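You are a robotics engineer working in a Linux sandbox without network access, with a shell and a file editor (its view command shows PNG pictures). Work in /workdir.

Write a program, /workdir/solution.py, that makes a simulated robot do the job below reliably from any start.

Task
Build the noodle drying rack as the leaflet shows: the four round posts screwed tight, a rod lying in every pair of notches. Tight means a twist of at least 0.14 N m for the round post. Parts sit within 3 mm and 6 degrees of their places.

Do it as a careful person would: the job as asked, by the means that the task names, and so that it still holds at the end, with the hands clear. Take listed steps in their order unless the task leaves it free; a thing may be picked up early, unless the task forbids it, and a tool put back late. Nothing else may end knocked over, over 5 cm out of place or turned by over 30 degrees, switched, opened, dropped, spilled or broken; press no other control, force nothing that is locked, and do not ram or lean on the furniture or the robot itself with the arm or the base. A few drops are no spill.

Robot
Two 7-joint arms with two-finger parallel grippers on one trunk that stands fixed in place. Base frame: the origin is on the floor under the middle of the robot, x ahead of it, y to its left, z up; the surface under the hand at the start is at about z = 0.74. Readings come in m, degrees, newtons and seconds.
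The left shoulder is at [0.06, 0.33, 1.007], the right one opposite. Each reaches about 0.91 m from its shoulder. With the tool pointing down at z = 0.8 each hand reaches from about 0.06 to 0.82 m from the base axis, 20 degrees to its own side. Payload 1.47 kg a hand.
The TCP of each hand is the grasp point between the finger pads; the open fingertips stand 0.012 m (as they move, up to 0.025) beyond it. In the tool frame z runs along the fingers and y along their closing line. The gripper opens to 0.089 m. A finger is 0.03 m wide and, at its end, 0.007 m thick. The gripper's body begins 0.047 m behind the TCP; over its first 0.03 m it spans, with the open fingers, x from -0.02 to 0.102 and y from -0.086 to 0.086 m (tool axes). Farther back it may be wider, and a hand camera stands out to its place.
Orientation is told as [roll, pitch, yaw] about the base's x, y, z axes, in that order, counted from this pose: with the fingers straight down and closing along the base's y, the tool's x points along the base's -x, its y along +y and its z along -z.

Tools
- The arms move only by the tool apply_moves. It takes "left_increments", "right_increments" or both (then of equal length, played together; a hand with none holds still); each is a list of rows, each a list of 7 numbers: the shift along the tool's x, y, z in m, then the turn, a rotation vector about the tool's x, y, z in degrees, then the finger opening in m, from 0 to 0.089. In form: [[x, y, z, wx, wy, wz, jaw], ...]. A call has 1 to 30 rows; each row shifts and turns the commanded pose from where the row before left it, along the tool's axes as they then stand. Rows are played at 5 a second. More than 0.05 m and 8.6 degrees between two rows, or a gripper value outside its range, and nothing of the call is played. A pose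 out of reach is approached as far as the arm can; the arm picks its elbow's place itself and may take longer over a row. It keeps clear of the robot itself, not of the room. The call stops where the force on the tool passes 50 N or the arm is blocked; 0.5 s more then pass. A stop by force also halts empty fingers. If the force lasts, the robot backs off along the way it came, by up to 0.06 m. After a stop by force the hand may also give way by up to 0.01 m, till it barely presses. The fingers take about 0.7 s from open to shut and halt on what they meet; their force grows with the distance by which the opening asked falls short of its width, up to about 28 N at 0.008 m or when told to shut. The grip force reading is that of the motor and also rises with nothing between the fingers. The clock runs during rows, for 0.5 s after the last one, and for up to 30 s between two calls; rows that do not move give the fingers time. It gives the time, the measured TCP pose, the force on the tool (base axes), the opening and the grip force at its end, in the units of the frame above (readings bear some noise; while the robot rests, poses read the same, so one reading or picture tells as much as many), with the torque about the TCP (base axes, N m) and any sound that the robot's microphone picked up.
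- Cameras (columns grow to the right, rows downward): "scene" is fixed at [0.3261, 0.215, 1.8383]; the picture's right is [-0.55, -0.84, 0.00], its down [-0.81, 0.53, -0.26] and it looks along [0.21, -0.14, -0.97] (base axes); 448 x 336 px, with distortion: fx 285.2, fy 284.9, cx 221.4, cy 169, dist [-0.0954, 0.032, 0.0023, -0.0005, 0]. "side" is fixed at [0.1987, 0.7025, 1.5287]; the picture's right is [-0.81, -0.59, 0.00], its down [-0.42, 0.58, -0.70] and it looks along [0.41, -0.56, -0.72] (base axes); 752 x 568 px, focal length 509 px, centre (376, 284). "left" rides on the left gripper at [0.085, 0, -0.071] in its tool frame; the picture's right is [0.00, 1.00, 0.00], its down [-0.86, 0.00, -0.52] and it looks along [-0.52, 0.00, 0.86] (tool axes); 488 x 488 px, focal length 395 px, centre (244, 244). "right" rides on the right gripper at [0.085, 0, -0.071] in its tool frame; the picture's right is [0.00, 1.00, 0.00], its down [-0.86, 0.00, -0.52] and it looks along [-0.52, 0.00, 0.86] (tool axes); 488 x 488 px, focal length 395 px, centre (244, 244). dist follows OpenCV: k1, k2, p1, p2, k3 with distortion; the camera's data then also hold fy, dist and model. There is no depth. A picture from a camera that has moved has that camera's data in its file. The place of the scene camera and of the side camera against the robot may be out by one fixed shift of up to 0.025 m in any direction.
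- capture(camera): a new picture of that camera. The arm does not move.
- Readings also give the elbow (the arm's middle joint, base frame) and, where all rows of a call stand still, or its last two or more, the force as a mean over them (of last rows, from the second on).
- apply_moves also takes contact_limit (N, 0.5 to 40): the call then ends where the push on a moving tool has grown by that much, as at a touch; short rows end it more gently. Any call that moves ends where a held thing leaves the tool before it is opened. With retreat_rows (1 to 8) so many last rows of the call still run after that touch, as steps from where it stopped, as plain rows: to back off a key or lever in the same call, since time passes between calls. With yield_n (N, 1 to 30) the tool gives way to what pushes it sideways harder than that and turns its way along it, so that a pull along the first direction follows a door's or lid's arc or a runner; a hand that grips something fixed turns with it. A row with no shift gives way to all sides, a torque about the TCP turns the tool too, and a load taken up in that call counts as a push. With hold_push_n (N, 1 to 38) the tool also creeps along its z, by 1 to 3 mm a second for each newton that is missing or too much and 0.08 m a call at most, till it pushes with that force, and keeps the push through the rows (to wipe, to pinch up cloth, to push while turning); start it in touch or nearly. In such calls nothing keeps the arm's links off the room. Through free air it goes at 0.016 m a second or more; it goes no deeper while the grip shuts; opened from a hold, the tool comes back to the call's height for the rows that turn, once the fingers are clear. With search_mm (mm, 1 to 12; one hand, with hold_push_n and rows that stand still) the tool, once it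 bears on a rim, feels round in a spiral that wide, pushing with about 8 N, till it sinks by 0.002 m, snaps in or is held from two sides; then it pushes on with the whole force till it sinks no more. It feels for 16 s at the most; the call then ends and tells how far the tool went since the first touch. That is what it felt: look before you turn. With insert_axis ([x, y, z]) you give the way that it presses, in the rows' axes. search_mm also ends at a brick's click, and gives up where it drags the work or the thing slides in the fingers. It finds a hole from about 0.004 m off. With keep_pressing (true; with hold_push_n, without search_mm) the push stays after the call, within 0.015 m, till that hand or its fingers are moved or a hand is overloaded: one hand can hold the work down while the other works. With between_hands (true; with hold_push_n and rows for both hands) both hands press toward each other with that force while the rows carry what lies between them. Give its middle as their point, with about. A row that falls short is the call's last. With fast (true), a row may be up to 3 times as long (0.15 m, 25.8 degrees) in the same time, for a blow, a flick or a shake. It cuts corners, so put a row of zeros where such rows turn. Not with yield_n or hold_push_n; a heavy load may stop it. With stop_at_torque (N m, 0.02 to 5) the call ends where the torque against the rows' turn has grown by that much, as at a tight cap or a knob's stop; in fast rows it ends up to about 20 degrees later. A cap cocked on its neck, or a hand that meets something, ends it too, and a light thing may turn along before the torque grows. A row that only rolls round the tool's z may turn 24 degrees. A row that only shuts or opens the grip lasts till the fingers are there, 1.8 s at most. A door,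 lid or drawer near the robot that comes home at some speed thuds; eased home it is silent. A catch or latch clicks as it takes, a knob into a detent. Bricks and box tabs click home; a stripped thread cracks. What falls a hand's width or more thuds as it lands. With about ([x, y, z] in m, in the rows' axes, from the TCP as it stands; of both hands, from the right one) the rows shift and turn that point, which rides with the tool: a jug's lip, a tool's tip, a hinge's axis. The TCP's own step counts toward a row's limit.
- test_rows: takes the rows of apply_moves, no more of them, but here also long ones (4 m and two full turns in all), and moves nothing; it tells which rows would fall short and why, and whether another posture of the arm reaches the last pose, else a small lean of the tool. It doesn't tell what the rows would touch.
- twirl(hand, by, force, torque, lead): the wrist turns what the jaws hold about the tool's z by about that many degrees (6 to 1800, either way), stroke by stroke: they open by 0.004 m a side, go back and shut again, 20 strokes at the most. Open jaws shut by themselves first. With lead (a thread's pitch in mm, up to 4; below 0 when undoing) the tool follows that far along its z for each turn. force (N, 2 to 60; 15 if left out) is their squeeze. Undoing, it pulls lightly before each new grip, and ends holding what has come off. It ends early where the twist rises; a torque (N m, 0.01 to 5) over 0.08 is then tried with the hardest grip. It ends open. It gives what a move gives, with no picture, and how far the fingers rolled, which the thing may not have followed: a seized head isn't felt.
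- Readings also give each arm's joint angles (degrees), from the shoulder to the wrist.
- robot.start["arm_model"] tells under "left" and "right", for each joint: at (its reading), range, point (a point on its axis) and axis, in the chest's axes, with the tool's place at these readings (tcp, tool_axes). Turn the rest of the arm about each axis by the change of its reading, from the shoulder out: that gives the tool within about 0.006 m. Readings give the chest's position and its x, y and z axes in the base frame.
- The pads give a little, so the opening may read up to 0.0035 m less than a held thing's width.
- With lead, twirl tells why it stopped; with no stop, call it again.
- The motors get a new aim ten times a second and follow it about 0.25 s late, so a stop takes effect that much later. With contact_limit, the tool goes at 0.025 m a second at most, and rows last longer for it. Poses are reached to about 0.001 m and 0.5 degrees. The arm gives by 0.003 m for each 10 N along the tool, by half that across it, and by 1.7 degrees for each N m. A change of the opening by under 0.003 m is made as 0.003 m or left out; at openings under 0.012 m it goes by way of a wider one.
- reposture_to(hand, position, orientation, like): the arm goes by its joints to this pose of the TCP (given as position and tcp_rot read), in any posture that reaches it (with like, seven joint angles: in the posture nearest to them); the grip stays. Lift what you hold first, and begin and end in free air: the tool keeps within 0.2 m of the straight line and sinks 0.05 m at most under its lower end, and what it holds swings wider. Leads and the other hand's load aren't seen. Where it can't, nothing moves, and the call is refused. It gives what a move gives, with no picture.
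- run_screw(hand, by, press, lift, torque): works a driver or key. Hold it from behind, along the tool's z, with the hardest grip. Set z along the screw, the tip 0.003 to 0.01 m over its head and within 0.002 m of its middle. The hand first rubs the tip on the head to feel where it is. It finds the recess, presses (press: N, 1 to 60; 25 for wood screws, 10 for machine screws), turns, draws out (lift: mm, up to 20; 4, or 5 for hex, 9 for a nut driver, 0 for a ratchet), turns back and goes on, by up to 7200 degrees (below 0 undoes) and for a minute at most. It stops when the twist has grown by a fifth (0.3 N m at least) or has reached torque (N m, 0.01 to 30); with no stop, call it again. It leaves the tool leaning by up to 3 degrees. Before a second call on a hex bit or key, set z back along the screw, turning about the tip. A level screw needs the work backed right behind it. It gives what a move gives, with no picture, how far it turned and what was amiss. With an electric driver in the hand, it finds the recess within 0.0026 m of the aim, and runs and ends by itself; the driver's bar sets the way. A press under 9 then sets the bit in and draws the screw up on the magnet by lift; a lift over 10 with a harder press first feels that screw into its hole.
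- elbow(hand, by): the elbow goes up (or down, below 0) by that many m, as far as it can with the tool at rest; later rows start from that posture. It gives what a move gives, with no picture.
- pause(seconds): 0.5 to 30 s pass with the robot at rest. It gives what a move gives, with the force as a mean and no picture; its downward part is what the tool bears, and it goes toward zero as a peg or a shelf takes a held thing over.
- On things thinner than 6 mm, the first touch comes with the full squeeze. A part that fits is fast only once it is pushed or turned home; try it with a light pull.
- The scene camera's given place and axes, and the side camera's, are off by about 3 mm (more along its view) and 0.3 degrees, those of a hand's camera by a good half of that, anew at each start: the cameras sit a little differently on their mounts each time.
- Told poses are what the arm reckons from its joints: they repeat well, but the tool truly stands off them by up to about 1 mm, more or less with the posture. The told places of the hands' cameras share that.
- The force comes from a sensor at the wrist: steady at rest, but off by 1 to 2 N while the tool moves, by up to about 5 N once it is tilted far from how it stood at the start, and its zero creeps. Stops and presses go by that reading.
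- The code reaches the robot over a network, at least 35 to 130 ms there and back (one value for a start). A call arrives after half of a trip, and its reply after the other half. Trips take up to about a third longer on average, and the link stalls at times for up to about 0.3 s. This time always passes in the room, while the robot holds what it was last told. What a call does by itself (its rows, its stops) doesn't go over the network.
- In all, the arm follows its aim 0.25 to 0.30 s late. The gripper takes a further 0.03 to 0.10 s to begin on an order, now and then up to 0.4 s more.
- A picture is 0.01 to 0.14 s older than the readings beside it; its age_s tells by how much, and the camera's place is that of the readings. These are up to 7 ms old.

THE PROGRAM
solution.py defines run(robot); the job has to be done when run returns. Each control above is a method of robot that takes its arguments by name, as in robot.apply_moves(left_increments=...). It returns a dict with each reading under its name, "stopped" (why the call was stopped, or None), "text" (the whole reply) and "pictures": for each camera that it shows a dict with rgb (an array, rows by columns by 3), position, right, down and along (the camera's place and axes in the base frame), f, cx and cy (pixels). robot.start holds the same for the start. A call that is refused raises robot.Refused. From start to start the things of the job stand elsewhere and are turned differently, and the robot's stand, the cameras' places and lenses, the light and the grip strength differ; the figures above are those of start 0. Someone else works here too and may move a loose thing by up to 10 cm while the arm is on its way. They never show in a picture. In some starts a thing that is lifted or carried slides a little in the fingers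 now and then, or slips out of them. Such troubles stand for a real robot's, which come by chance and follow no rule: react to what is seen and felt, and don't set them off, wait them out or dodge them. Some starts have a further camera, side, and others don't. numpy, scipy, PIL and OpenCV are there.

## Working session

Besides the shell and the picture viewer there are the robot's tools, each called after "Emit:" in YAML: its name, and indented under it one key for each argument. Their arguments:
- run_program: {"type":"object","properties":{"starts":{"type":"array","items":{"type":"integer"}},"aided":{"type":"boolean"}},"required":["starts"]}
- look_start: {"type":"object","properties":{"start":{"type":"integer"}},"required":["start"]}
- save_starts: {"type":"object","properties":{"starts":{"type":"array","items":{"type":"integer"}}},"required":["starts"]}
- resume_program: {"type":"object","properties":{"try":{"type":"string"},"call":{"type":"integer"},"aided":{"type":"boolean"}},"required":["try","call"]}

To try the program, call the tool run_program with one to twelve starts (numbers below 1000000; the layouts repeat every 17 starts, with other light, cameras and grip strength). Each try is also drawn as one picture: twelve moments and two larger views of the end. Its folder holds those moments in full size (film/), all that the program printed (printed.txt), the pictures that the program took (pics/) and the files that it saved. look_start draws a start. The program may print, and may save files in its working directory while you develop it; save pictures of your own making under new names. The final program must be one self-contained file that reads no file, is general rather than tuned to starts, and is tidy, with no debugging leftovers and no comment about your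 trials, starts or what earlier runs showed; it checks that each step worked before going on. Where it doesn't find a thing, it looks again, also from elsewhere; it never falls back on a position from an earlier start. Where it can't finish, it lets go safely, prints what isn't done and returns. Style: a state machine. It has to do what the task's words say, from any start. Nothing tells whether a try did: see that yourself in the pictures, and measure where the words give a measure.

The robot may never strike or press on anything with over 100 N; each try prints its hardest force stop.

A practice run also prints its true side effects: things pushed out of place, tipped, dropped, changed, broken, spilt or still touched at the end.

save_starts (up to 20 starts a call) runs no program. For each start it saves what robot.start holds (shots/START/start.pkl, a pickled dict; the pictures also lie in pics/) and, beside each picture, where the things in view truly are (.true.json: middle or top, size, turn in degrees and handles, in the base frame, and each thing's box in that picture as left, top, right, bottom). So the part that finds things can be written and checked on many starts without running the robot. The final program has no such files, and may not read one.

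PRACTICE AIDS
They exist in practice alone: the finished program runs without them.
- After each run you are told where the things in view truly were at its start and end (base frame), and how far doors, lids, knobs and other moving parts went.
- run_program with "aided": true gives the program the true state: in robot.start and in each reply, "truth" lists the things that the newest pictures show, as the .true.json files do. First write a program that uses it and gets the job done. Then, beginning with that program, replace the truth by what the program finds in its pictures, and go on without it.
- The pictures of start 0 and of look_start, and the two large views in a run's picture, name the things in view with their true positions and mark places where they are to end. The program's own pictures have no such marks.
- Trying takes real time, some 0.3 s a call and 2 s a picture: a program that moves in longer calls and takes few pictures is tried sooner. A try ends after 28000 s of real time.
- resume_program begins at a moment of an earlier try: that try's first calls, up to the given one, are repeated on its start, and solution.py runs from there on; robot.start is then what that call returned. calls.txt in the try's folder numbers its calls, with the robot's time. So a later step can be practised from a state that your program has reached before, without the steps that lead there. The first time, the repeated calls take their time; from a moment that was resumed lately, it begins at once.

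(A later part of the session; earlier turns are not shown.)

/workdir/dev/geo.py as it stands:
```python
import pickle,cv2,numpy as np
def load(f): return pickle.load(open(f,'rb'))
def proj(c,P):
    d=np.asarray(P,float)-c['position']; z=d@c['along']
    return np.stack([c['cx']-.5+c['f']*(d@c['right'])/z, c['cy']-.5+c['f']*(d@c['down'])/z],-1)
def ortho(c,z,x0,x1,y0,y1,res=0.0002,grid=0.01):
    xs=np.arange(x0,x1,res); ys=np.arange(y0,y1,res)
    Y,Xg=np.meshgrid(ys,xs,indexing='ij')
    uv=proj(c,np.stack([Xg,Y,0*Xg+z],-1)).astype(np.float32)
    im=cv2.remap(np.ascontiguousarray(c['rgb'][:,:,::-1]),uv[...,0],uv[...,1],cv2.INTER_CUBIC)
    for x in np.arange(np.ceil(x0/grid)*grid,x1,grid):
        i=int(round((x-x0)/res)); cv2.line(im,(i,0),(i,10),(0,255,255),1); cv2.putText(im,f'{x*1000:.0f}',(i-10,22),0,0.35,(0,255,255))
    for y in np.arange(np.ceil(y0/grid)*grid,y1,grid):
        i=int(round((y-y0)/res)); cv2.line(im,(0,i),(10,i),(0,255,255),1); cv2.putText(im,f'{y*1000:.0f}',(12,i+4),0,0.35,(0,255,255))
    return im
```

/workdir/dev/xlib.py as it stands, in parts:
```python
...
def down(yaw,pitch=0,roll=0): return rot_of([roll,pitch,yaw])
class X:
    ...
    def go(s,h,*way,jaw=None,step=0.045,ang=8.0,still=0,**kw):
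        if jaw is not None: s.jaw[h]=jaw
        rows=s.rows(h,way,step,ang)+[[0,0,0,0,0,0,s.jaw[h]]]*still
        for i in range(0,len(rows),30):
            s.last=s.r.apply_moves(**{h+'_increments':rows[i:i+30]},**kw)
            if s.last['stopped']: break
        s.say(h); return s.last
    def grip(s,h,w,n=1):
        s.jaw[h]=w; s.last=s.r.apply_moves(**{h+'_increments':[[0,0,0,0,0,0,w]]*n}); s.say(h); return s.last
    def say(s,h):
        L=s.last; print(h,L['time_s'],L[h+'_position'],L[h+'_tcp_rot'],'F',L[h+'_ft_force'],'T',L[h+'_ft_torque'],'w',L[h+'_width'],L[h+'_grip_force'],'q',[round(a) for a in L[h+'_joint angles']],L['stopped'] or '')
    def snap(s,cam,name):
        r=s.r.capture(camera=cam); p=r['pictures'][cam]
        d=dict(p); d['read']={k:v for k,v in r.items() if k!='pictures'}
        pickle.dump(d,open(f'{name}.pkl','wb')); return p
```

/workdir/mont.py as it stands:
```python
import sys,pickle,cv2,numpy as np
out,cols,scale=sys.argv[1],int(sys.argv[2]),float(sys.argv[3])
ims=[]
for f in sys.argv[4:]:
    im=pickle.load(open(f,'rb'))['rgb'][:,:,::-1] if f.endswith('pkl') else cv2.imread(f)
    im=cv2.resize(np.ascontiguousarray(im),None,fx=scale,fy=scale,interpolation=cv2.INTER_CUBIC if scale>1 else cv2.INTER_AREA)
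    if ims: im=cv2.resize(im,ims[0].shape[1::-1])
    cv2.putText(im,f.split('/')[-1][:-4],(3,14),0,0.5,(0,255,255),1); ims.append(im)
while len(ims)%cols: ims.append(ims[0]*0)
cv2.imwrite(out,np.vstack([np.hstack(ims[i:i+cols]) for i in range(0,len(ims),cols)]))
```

View /workdir/v/a.png

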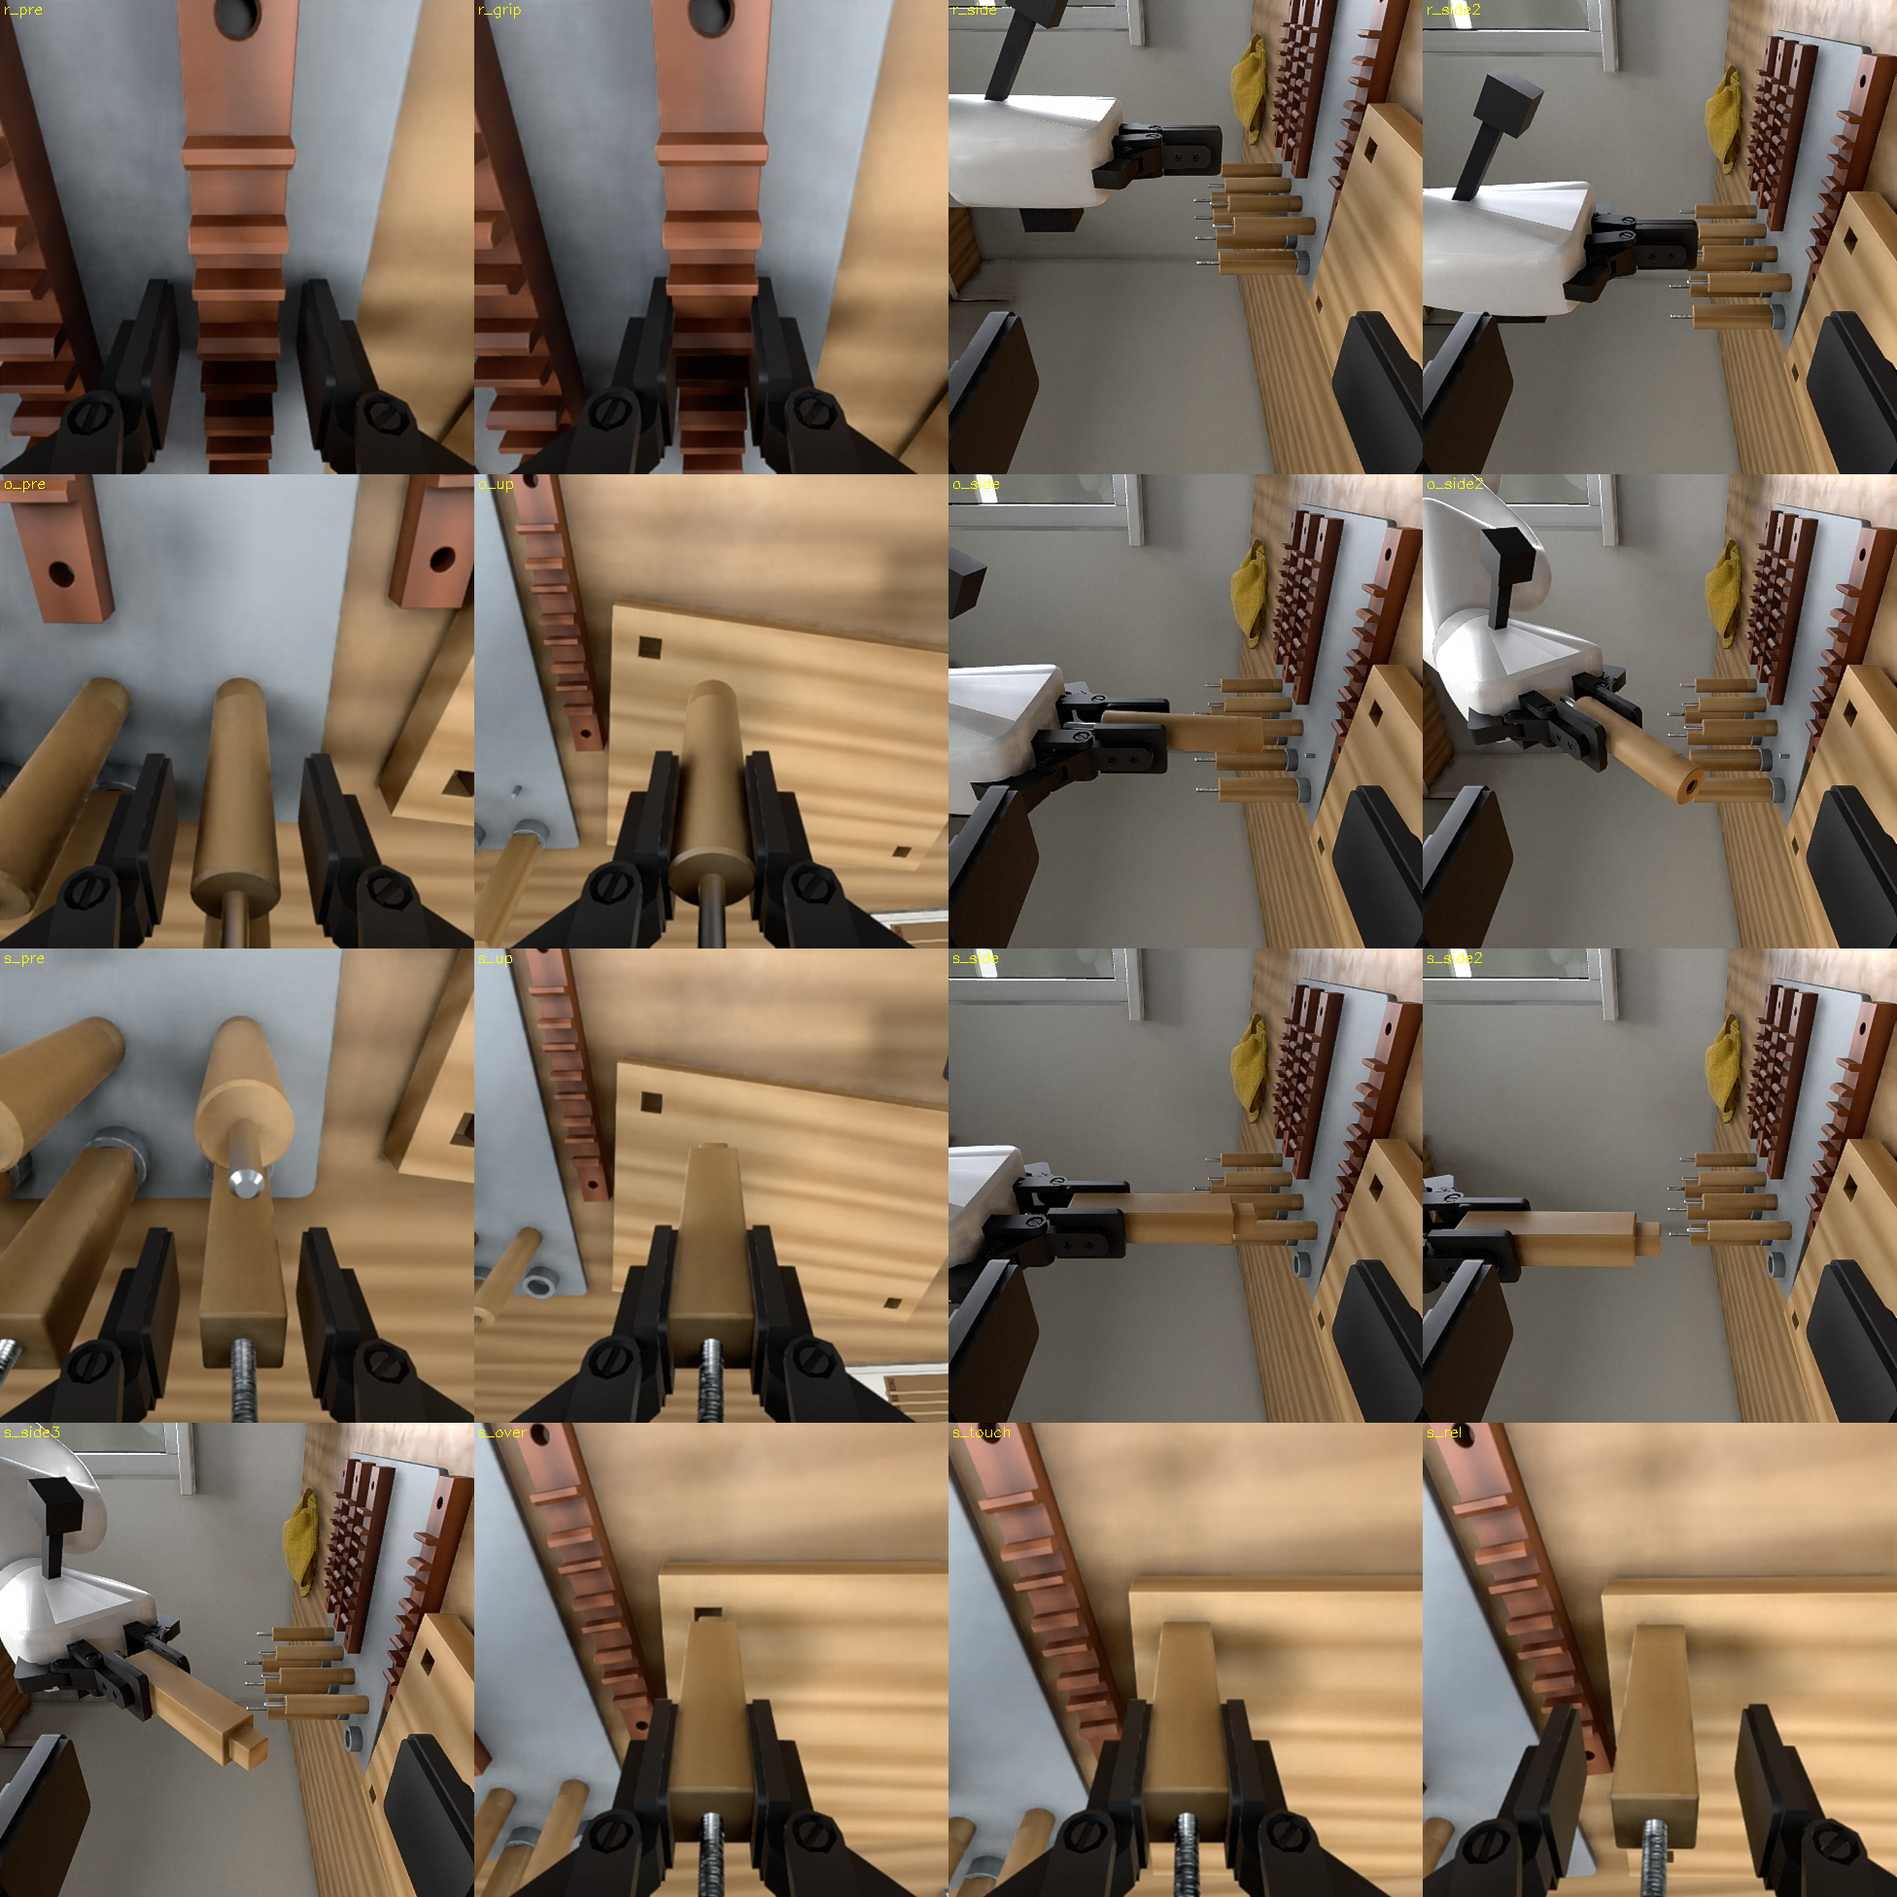

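```bash
cd /workdir; cat >> dev/geo.py <<'E'
def plane(c,o,ex,ey,x0,x1,y0,y1,res=0.0002,grid=0.01):
    xs=np.arange(x0,x1,res); ys=np.arange(y0,y1,res)
    Y,Xg=np.meshgrid(ys,xs,indexing='ij')
    uv=proj(c,np.array(o)+Xg[...,None]*np.array(ex)+Y[...,None]*np.array(ey)).astype(np.float32)
    im=cv2.remap(np.ascontiguousarray(c['rgb'][:,:,::-1]),uv[...,0],uv[...,1],cv2.INTER_CUBIC)
    for x in np.arange(np.ceil(x0/grid)*grid,x1,grid):
        i=int(round((x-x0)/res)); cv2.line(im,(i,0),(i,10),(0,255,255),1); cv2.putText(im,f'{x*1000:.0f}',(i-10,22),0,0.35,(0,255,255))
    for y in np.arange(np.ceil(y0/grid)*grid,y1,grid):
        i=int(round((y-y0)/res)); cv2.line(im,(0,i),(10,i),(0,255,255),1); cv2.putText(im,f'{y*1000:.0f}',(12,i+4),0,0.35,(0,255,255))
    return im
E
python3 - <<'E'
import sys; sys.path.insert(0,'dev')
from geo import *
R='runs/004_start0/'
c=load(R+'s_side2.pkl'); p=np.array(c['read']['right_position'])
a=plane(c,p+[0,0.011,0],[0,0,-1],[1,0,0],-0.06,0.12,-0.025,0.025,0.000125,0.005)
c=load(R+'o_side.pkl'); p=np.array(c['read']['right_position'])
b=plane(c,p+[0,0.0,0],[0,0,-1],[1,0,0],-0.06,0.12,-0.025,0.025,0.000125,0.005)
c=load(R+'s_side2.pkl')
d=plane(c,[0.589,-0.19,0.748],[0,0,1],[1,0,0],-0.02,0.16,-0.025,0.075,0.000125,0.005)
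cv2.imwrite('v/a.png',np.vstack([a,b,d]))
E
```

```text
Traceback (most recent call last):
  File "<stdin>", line 4, in <module>
KeyError: 'right_position'
```

View /workdir/v/a.png

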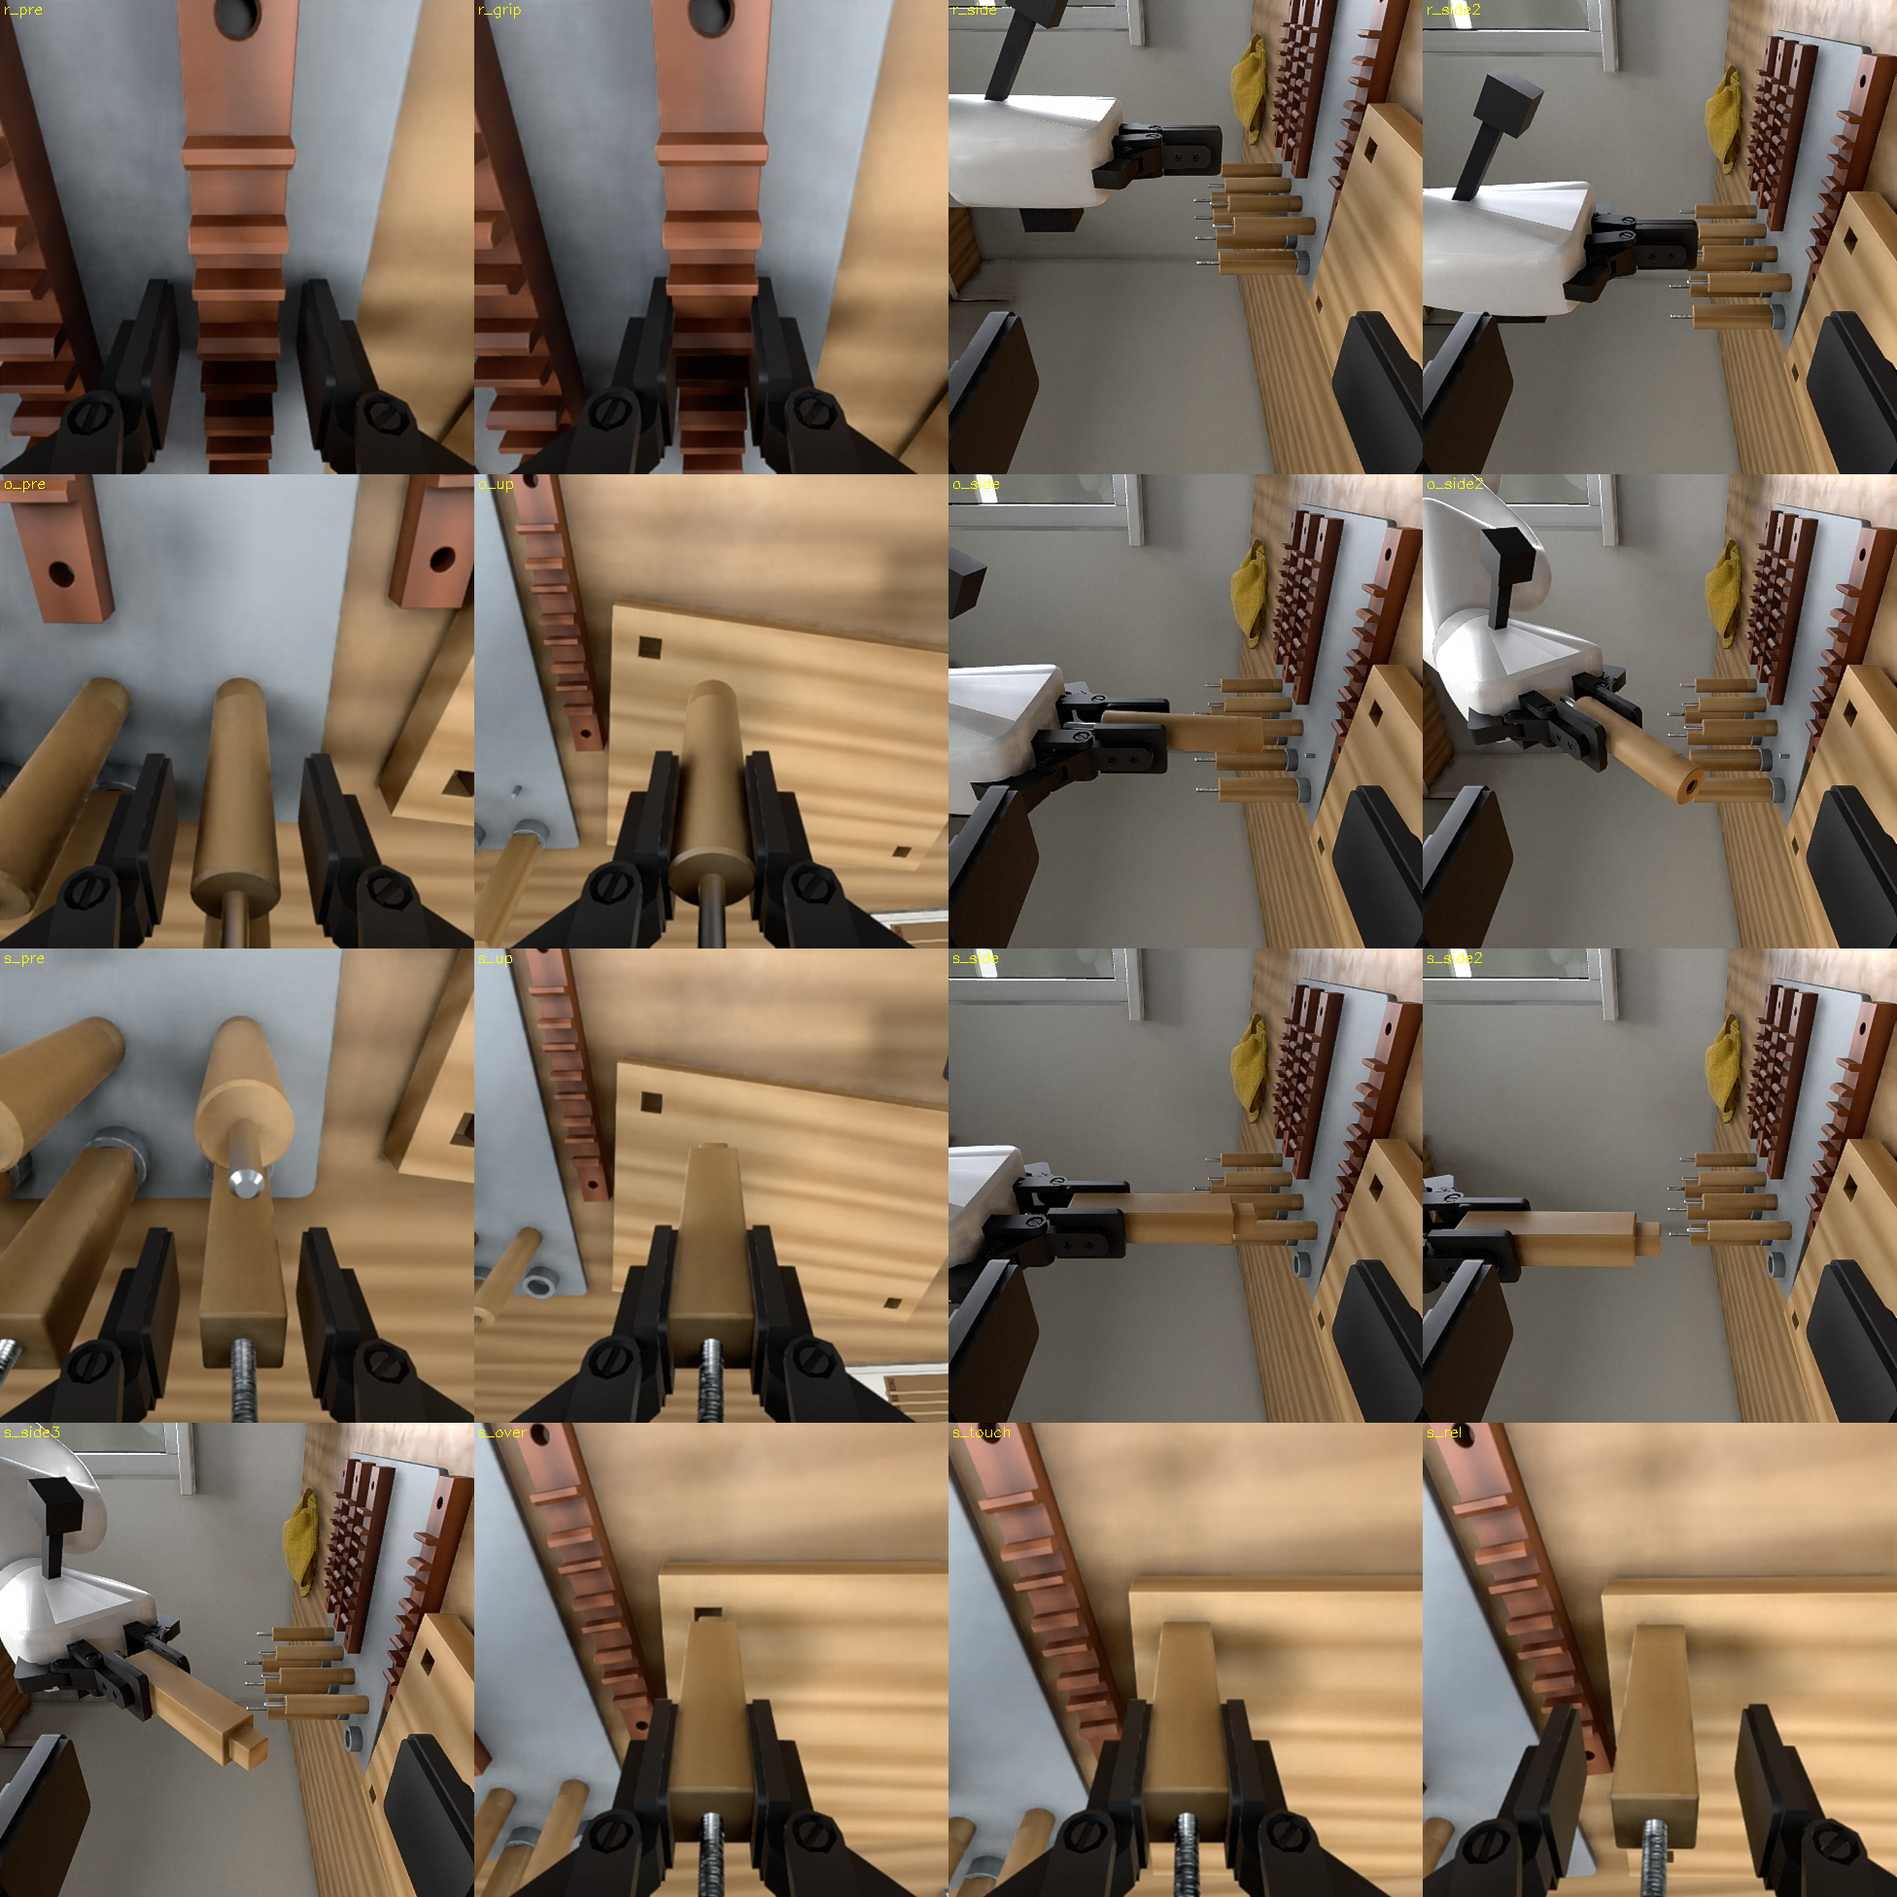

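```bash
cd /workdir; rm v/a.png; sed -i "s/d\['read'\]={k:v for k,v in r.items() if k!='pictures'}/d['read']={k:v for k,v in s.last.items() if k!='pictures'}; d['truth']=r.get('truth')/" dev/xlib.py; python3 - <<'E'
import sys; sys.path.insert(0,'dev')
from geo import *
R='runs/004_start0/'
c=load(R+'s_side2.pkl'); print(c['read'].keys(), c['read']['text']); p=np.array([0.4501,0,1.0001])
a=plane(c,p+[0,0.011,0],[0,0,-1],[1,0,0],-0.06,0.12,-0.02,0.02,0.00014,0.005)
c=load(R+'o_side.pkl'); p=np.array([0.4479,-0.0261,0.935])
b=plane(c,p+[0,0.0,0],[0,0,-1],[1,0,0],-0.06,0.12,-0.02,0.02,0.00014,0.005)
c=load(R+'s_side2.pkl')
d=plane(c,[0.589,-0.19,0.748],[0,0,1],[1,0,0],-0.02,0.16,-0.02,0.07,0.00014,0.005)
cv2.imwrite('v/a.png',np.vstack([a,b,d]))
E
```

```text
dict_keys(['stopped', 'text', 'taken', 'truth']) taken
```

View /workdir/v/a.png

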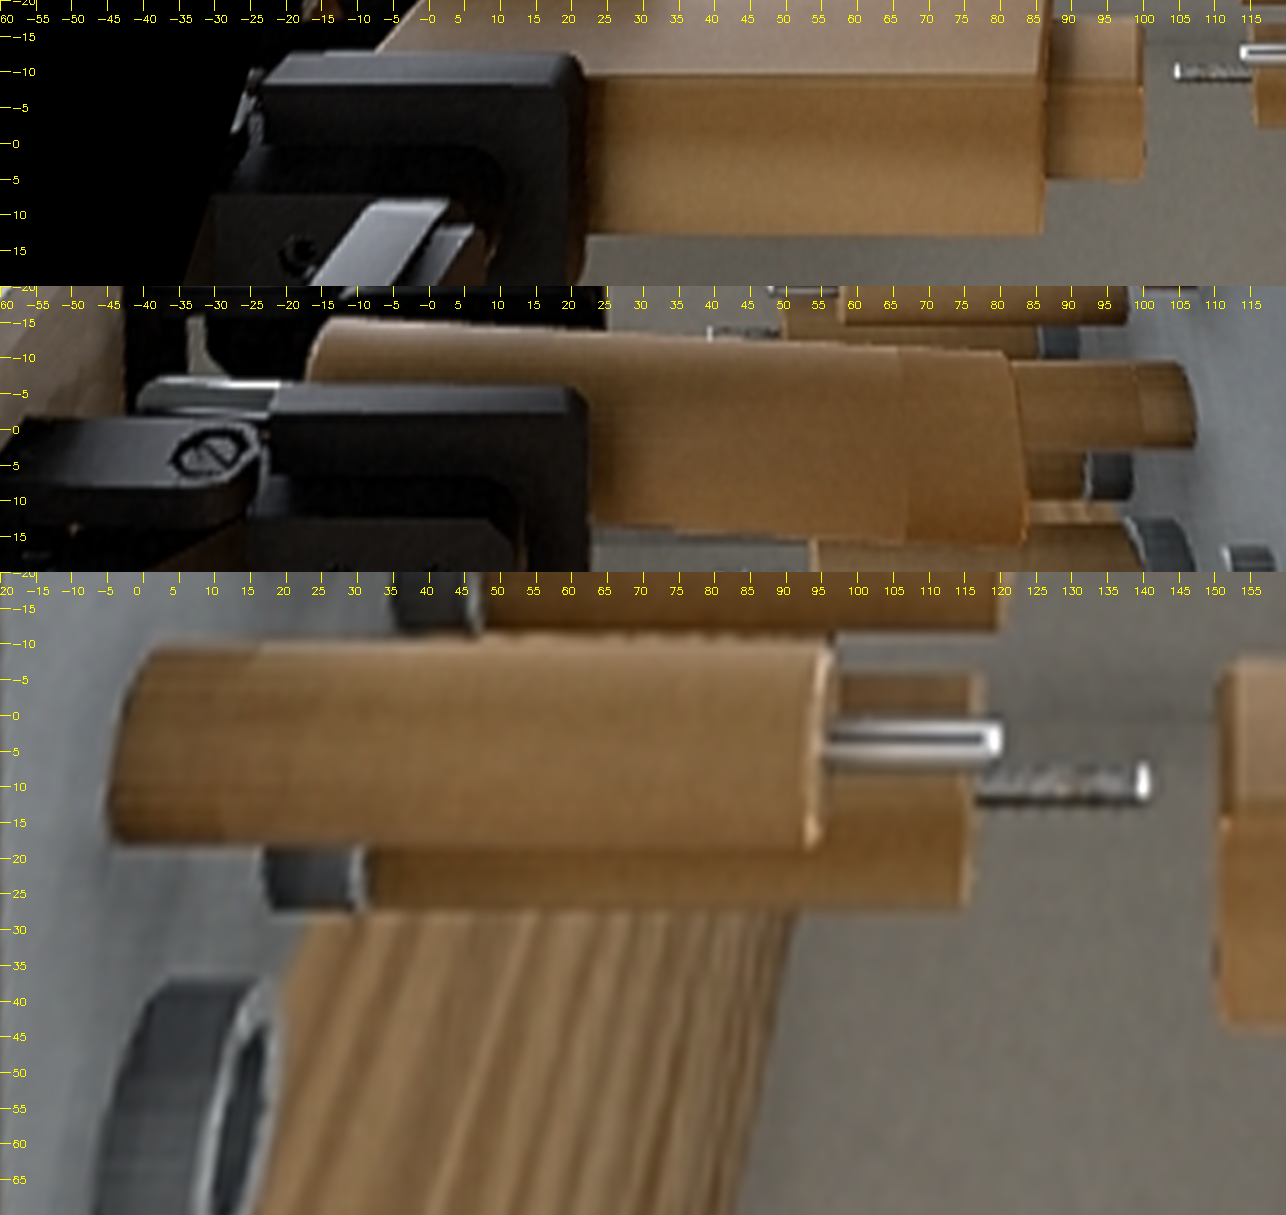

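```bash
cd /workdir; cat >> dev/xlib.py <<'E'
    def call(s,name,h,**kw):
        s.last=getattr(s.r,name)(**kw); s.say(h)
        print('    >',name,kw,[l for l in s.last['text'].split('\n') if not l.startswith(('left_','right_','chest','time_s'))]); return s.last
    def extra(s): print('    >',[l for l in s.last['text'].split('\n') if not l.startswith(('left_','right_','chest','time_s'))])
    def truth(s,name):
        r=s.r.capture(camera='scene'); L=[t for t in r['truth'] if name in t['name']]
        for t in L: print('    T',t['name'],t['centre'],t['yaw'],t['tilt'])
        return L
E
cat > dev/e3.py <<'E'
def run(robot):
    x=X(robot)
    x.go('left',([0.40,0.4,1.0],down(0,0)))
    a=np.radians(-99); c=np.array([0.558,0.048]); ex=np.array([np.cos(a),np.sin(a)]); ey=np.array([-np.sin(a),np.cos(a)])
    H=[c+0.125*ex-0.085*ey,c+0.125*ex+0.085*ey]
    for h,y in zip(H[::-1],(-0.19,-0.25)):
        x.go('right',([0.643,y,0.95],down(0)),jaw=0.04)
        x.go('right',([0.643,y,0.86],down(0)),step=0.02)
        x.grip('right',0.0)
        x.go('right',([0.643,y,1.02],down(0)),([*h,1.02],down(-9)),([*h,0.90],down(-9)))
        x.go('right',([*h,0.885],down(-9)))
        x.go('right',([*h,0.85],down(-9)),contact_limit=6)
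        x.go('right',still=3,hold_push_n=15); x.extra()
        x.grip('right',0.04)
        x.go('right',([*h,0.98],down(-9)))
    x.truth('post')
    x.go('right',([0.448,-0.25,0.98],down(0)),([0.448,-0.25,0.82],down(0)))
    x.go('right',([0.448,-0.25,0.776],down(0)),step=0.02)
    x.grip('right',0.0)
    m=(H[0]+H[1])/2
    x.go('right',([0.448,-0.25,0.95],down(0)),([*m,0.95],down(-9)),([*m,0.93],down(-9)))
    x.go('right',([*m,0.922],down(-9))); x.snap('right','rail_over')
    x.go('right',([*m,0.88],down(-9)),contact_limit=5); x.snap('right','rail_on')
    x.go('right',still=3,hold_push_n=10); x.extra()
    x.grip('right',0.04)
    x.go('right',([*m,0.98],down(-9))); x.snap('right','rail_rel')
    x.truth('rail')
    for k,(h,y) in enumerate(zip(H[::-1],(-0.19,-0.25))):
        x.go('right',([0.589,y,1.04],down(0)),([0.589,y,0.92],down(0)),jaw=0.04)
        x.go('right',([0.589,y,0.845],down(0)),step=0.02)
        x.grip('right',0.0)
        x.go('right',([0.589,y,1.01],down(0)),([*h,1.01],down(-9)))
        x.go('right',([*h,0.995],down(-9))); x.snap('right',f'o_over{k}')
        x.go('right',([*h,0.96],down(-9)),contact_limit=4); x.snap('right',f'o_on{k}')
        if k==1:
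            x.grip('right',0.04); x.call('pause','right',seconds=2); x.snap('right','o_free'); x.grip('right',0.0)
        for i in range(6):
            r=x.call('twirl','right',hand='right',by=360 if k==0 else 1800,lead=1.0,torque=0.2)
            if 'twist' in r['text']: break
        x.snap('right',f'o_done{k}')
        x.jaw['right']=0.04
        x.go('right',([*h,1.04],None))
        x.go('right',([0.5,-0.15,1.04],down(0)))
    x.truth('')
E
cat dev/xlib.py dev/e3.py > solution.py
```

```text
(no output)
```

Emit:
run_program:
  starts: [17]
  aided: true

```text
start 17: the program ran to its end; ended at 314 s after 67 calls; force stops 0; side effects: none; picture: runs/005_start17/film.png
truly, at the start (base frame, m): noodle rack base middle [0.558, 0.048, 0.753], turned -99.0 degrees; square post middle [0.643, -0.19, 0.817], turned -90.0 degrees; square post middle [0.643, -0.25, 0.817], turned -90.0 degrees; square post middle [0.643, -0.31, 0.817], turned -90.0 degrees; square post middle [0.643, -0.37, 0.817], turned -90.0 degrees; notched rail middle [0.448, -0.19, 0.76], turned -90.0 degrees; notched rail middle [0.448, -0.25, 0.76], turned -90.0 degrees; notched rail middle [0.448, -0.31, 0.76], turned -90.0 degrees; notched rail middle [0.448, -0.37, 0.76], turned -90.0 degrees; drying rod middle [0.505, 0.472, 0.762], turned 0.0 degrees; drying rod middle [0.505, 0.44, 0.762], turned 0.0 degrees; drying rod middle [0.505, 0.408, 0.762], turned 0.0 degrees; drying rod middle [0.505, 0.376, 0.762], turned 0.0 degrees; drying rod middle [0.505, 0.344, 0.762], turned 0.0 degrees; drying rod middle [0.505, 0.312, 0.762], turned 0.0 degrees; drying rod middle [0.505, 0.28, 0.762], turned 0.0 degrees
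truly, at the end (base frame, m): noodle rack base middle [0.558, 0.048, 0.753], turned -99.0 degrees; square post middle [0.624, -0.089, 0.821], turned -101.0 degrees; square post middle [0.455, -0.063, 0.821], turned -102.0 degrees; square post middle [0.643, -0.31, 0.817], turned -90.0 degrees; square post middle [0.643, -0.37, 0.817], turned -90.0 degrees; notched rail middle [0.448, -0.19, 0.76], turned -90.0 degrees; notched rail middle [0.54, -0.076, 0.873], turned -98.0 degrees; notched rail middle [0.448, -0.31, 0.76], turned -90.0 degrees; notched rail middle [0.448, -0.37, 0.76], turned -90.0 degrees; drying rod middle [0.505, 0.472, 0.762], turned 0.0 degrees; drying rod middle [0.505, 0.44, 0.762], turned 0.0 degrees; drying rod middle [0.505, 0.408, 0.762], turned 0.0 degrees; drying rod middle [0.505, 0.376, 0.762], turned 0.0 degrees; drying rod middle [0.505, 0.344, 0.762], turned 0.0 degrees; drying rod middle [0.505, 0.312, 0.762], turned 0.0 degrees; drying rod middle [0.505, 0.28, 0.762], turned 0.0 degrees
05, 0.0] w 0.022 23.9 q [144, -67, -70, 106, -62, 101, -93] 
right 189.2 [0.4536, -0.062, 0.9856] [0.2, 0.2, -9.2] F [-0.1, 0.6, 0.5] T [-0.11, -0.01, 0.0] w 0.022 24.1 q [144, -68, -70, 108, -62, 100, -93] stopped in row 1 (right hand): the force on the tool changed by as much as was asked; the commanded pose now lies on the row's line, as far along as the tool got
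right 190.4 [0.4545, -0.0624, 0.9854] [0.2, 0.2, -9.2] F [0.1, 0.5, 0.0] T [-0.07, 0.02, 0.0] w 0.0397 0.1 q [144, -68, -70, 108, -62, 100, -93] 
right 193.1 [0.4545, -0.0624, 0.9854] [0.2, 0.2, -9.2] F [0.1, 0.5, 0.1] T [-0.08, 0.01, 0.0] w 0.0397 0.0 q [144, -68, -70, 108, -62, 100, -93] 
    > pause {'seconds': 2} []
right 194.5 [0.4544, -0.0624, 0.9854] [0.2, 0.2, -9.2] F [-0.1, 0.5, 0.1] T [-0.08, 0.0, -0.01] w 0.0215 24.1 q [144, -68, -70, 108, -62, 100, -93] 
right 255.6 [0.4564, -0.0636, 0.9825] [-0.2, -0.6, 60.9] F [0.1, 0.4, 0.0] T [-0.04, 0.02, -0.01] w 0.0325 0.0 q [60, 0, -26, 114, 0, 65, 153] 
    > twirl {'hand': 'right', 'by': 1800, 'lead': 1.0, 'torque': 0.2} ['fingers rolled: 1190.0', 'strokes: 7']
right 308.6 [0.4558, -0.0632, 0.9819] [-0.3, 1.0, -140.8] F [0.0, 0.3, 0.2] T [-0.04, 0.01, -0.01] w 0.0325 0.1 q [32, 0, 2, 114, 0, 64, -6] the twist at the wrist rose to the torque asked for
    > twirl {'hand': 'right', 'by': 1800, 'lead': 1.0, 'torque': 0.2} ['fingers rolled: 542.0', 'strokes: 6', 'stopped: the twist at the wrist rose to the torque asked for']
right 309.8 [0.4538, -0.0618, 1.0398] [-0.3, 1.0, -140.8] F [0.2, 0.3, -0.4] T [-0.04, 0.02, 0.0] w 0.0403 0.0 q [32, -1, 2, 107, 0, 74, -5] 
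right 314.1 [0.5002, -0.1502, 1.0401] [0.4, 0.0, -0.4] F [0.3, 0.8, -0.2] T [-0.1, 0.05, 0.0] w 0.0403 0.1 q [26, -1, -4, 106, 0, 75, -158] 
    T noodle rack base [0.558, 0.048, 0.753] -99.0 0
    T square post [0.624, -0.089, 0.821] -101.0 0
    T square post [0.455, -0.063, 0.821] -102.0 0
    T square post [0.643, -0.31, 0.817] -90.0 0
    T square post [0.643, -0.37, 0.817] -90.0 0
    T notched rail [0.448, -0.19, 0.76] -90.0 0
    T notched rail [0.54, -0.076, 0.873] -98.0 0
    T notched rail [0.448, -0.31, 0.76] -90.0 0
    T notched rail [0.448, -0.37, 0.76] -90.0 0
    T drying rod [0.505, 0.472, 0.762] 0.0 0
    T drying rod [0.505, 0.44, 0.762] 0.0 0
    T drying rod [0.505, 0.408, 0.762] 0.0 0
    T drying rod [0.505, 0.376, 0.762] 0.0 0
    T drying rod [0.505, 0.344, 0.762] 0.0 0
    T drying rod [0.505, 0.312, 0.762] 0.0 0
    T drying rod [0.505, 0.28, 0.762] 0.0 0
```

```bash
cd /workdir; R=runs/005_start17; sed 's/stopped in row/S/; s/(right hand): the force on the tool changed.*/touch/; s/^right //' $R/printed.txt | grep -v "T drying\|T square\|T notched" | sed -n '7,9p;22,52p' | cut -c1-230;  python3 mont.py v/a.png 4 0.7 $R/rail_{over,on,rel}.pkl $R/o_{over0,on0,done0,free,done1}.pkl
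```

```text
12.7 [0.623, -0.0894, 0.8631] [0.1, 0.0, -9.1] F [0.6, 0.1, 0.5] T [-0.1, 0.0, 0.01] w 0.022 24.3 q [164, -47, -125, 86, -40, 68, -125] S 1 touch
14.0 [0.6234, -0.089, 0.863] [0.1, -0.1, -9.2] F [-3.2, -2.3, 15.1] T [-0.25, 0.21, -0.01] w 0.022 24.2 q [164, -47, -125, 86, -40, 68, -125] 
    > ["right joints allow a turn about the tool's z of: [300.0, -60.0]"]
33.2 [0.4473, -0.2504, 0.8212] [-0.3, 0.2, -0.2] F [0.1, 0.5, -0.1] T [-0.08, 0.02, 0.0] w 0.04 0.0 q [104, -29, -92, 140, -42, 47, -137] 
34.5 [0.4483, -0.2494, 0.7751] [0.1, -0.2, 0.2] F [0.2, 0.5, 0.0] T [-0.07, 0.03, 0.01] w 0.04 0.0 q [116, -31, -107, 141, -49, 40, -133] 
35.8 [0.4483, -0.2497, 0.7752] [0.1, -0.2, 0.2] F [0.2, 0.3, -0.2] T [-0.08, -0.02, -0.02] w 0.022 24.0 q [116, -31, -107, 141, -50, 40, -133] 
39.2 [0.5392, -0.0773, 0.9303] [0.0, 0.1, -9.1] F [0.0, 0.4, -0.6] T [-0.06, -0.01, 0.01] w 0.022 23.9 q [153, -32, -113, 102, -31, 68, -122] 
40.1 [0.5383, -0.0742, 0.9229] [0.0, 0.1, -9.1] F [0.3, 0.2, -0.4] T [-0.03, 0.04, 0.01] w 0.022 23.7 q [153, -32, -114, 102, -32, 67, -121] 
42.8 [0.5388, -0.0752, 0.888] [0.4, -0.2, -8.6] F [0.1, 0.6, 0.6] T [-0.12, 0.03, -0.01] w 0.022 24.5 q [154, -34, -116, 106, -35, 62, -120] S 1 touch
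44.2 [0.5392, -0.0742, 0.8882] [0.3, -0.2, -8.6] F [-2.1, -1.3, 10.6] T [-0.2, 0.17, -0.01] w 0.022 23.9 q [154, -35, -116, 105, -35, 62, -120] 
    > ["right joints allow a turn about the tool's z of: [300.0, -70.0]"]
46.5 [0.5392, -0.0729, 0.8882] [0.3, -0.2, -8.6] F [0.4, 0.3, -0.2] T [-0.05, 0.06, 0.0] w 0.0403 0.1 q [154, -35, -116, 105, -35, 62, -120] 
47.8 [0.5377, -0.0778, 0.9737] [0.0, 0.0, -9.2] F [0.1, 0.0, -0.2] T [-0.01, 0.0, 0.0] w 0.0403 0.1 q [151, -29, -110, 98, -29, 73, -124] 
50.2 [0.589, -0.1888, 0.9198] [-0.3, 0.2, -0.1] F [0.0, 0.5, 0.1] T [-0.05, -0.01, 0.0] w 0.0403 0.1 q [141, -35, -113, 101, -35, 69, -142] 
51.8 [0.5886, -0.1899, 0.8451] [-0.1, 0.0, -0.1] F [0.4, 0.5, 0.1] T [-0.08, 0.05, 0.0] w 0.0403 0.0 q [143, -40, -118, 106, -41, 60, -138] 
53.1 [0.5886, -0.1901, 0.8452] [-0.1, 0.0, -0.1] F [0.4, 0.5, 0.3] T [-0.1, 0.04, 0.0] w 0.022 24.0 q [143, -40, -118, 106, -41, 60, -138] 
55.4 [0.6222, -0.0896, 1.0107] [0.4, -0.1, -8.9] F [0.1, 0.4, -0.5] T [-0.07, 0.03, 0.0] w 0.022 23.7 q [165, -42, -118, 70, -36, 87, -129] 
56.4 [0.6224, -0.0889, 0.9946] [-0.1, 0.2, -8.9] F [0.0, 0.2, -0.4] T [-0.04, 0.0, 0.01] w 0.022 23.5 q [166, -42, -120, 72, -35, 85, -129] 
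58.3 [0.6231, -0.0888, 0.9783] [0.0, 0.1, -8.9] F [0.3, 0.4, 0.4] T [-0.05, -0.05, 0.0] w 0.022 23.8 q [165, -42, -119, 75, -36, 83, -128] S 1 touch
77.4 [0.622, -0.0887, 0.9774] [-0.1, 0.2, 170.7] F [-0.1, 0.3, -0.1] T [-0.05, -0.02, 0.0] w 0.0328 0.1 q [162, -46, -113, 75, -42, 85, 55] 
    > twirl {'hand': 'right', 'by': 360, 'lead': 1.0, 'torque': 0.2} ['fingers rolled: 360.0', 'strokes: 3']
104.9 [0.6215, -0.0876, 0.9772] [-0.3, 0.0, 170.5] F [0.4, 0.3, -0.2] T [-0.05, 0.07, 0.0] w 0.0328 0.0 q [160, -51, -105, 74, -48, 88, 58] 
    > twirl {'hand': 'right', 'by': 360, 'lead': 1.0, 'torque': 0.2} ['fingers rolled: 360.0', 'strokes: 4']
132.8 [0.6205, -0.0876, 0.9763] [-1.0, -0.3, 170.9] F [0.2, 0.7, -0.1] T [-0.11, 0.03, 0.0] w 0.0328 0.1 q [159, -52, -103, 75, -49, 88, 58] 
    > twirl {'hand': 'right', 'by': 360, 'lead': 1.0, 'torque': 0.2} ['fingers rolled: 360.0', 'strokes: 4']
160.0 [0.6214, -0.0892, 0.9756] [-1.8, -0.5, 170.6] F [0.1, 0.3, 0.4] T [-0.05, 0.02, 0.0] w 0.0328 0.0 q [158, -52, -103, 76, -49, 88, 58] 
    > twirl {'hand': 'right', 'by': 360, 'lead': 1.0, 'torque': 0.2} ['fingers rolled: 360.0', 'strokes: 4']
173.5 [0.6219, -0.0898, 0.9763] [-1.1, 0.6, -163.6] F [0.1, 0.7, 0.2] T [-0.1, 0.02, 0.0] w 0.0331 0.0 q [158, -54, -100, 75, -52, 90, 33] the twist at the wrist rose to the torque asked for
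    > twirl {'hand': 'right', 'by': 360, 'lead': 1.0, 'torque': 0.2} ['fingers rolled: 27.0', 'strokes: 2', 'stopped: the twist at the wrist rose to the torque asked for']
174.7 [0.6223, -0.089, 1.0396] [-1.1, 0.6, -163.6] F [0.3, 0.2, 0.3] T [-0.04, 0.05, 0.0] w 0.0403 0.1 q [163, -51, -100, 64, -50, 98, 30] 
179.6 [0.5002, -0.1505, 1.0396] [0.0, 0.1, 0.1] F [0.0, 0.4, 0.1] T [-0.06, 0.0, 0.0] w 0.0403 0.0 q [136, -67, -64, 100, -62, 109, -114] 
181.5 [0.5897, -0.2489, 0.9209] [0.1, 0.1, 0.2] F [-0.7, 0.5, 0.3] T [-0.06, -0.09, 0.0] w 0.0403 0.1 q [129, -79, -75, 100, -76, 102, -129] 
183.0 [0.5889, -0.2504, 0.8445] [0.0, 0.1, 0.2] F [0.3, 0.3, 0.1] T [-0.04, 0.04, 0.0] w 0.0403 0.1 q [126, -84, -82, 105, -82, 96, -128] 
184.1 [0.5889, -0.2505, 0.8443] [0.0, 0.0, -0.1] F [0.2, 0.2, 0.1] T [-0.08, 0.05, 0.0] w 0.022 24.0 q [126, -84, -82, 105, -82, 96, -128] 
```

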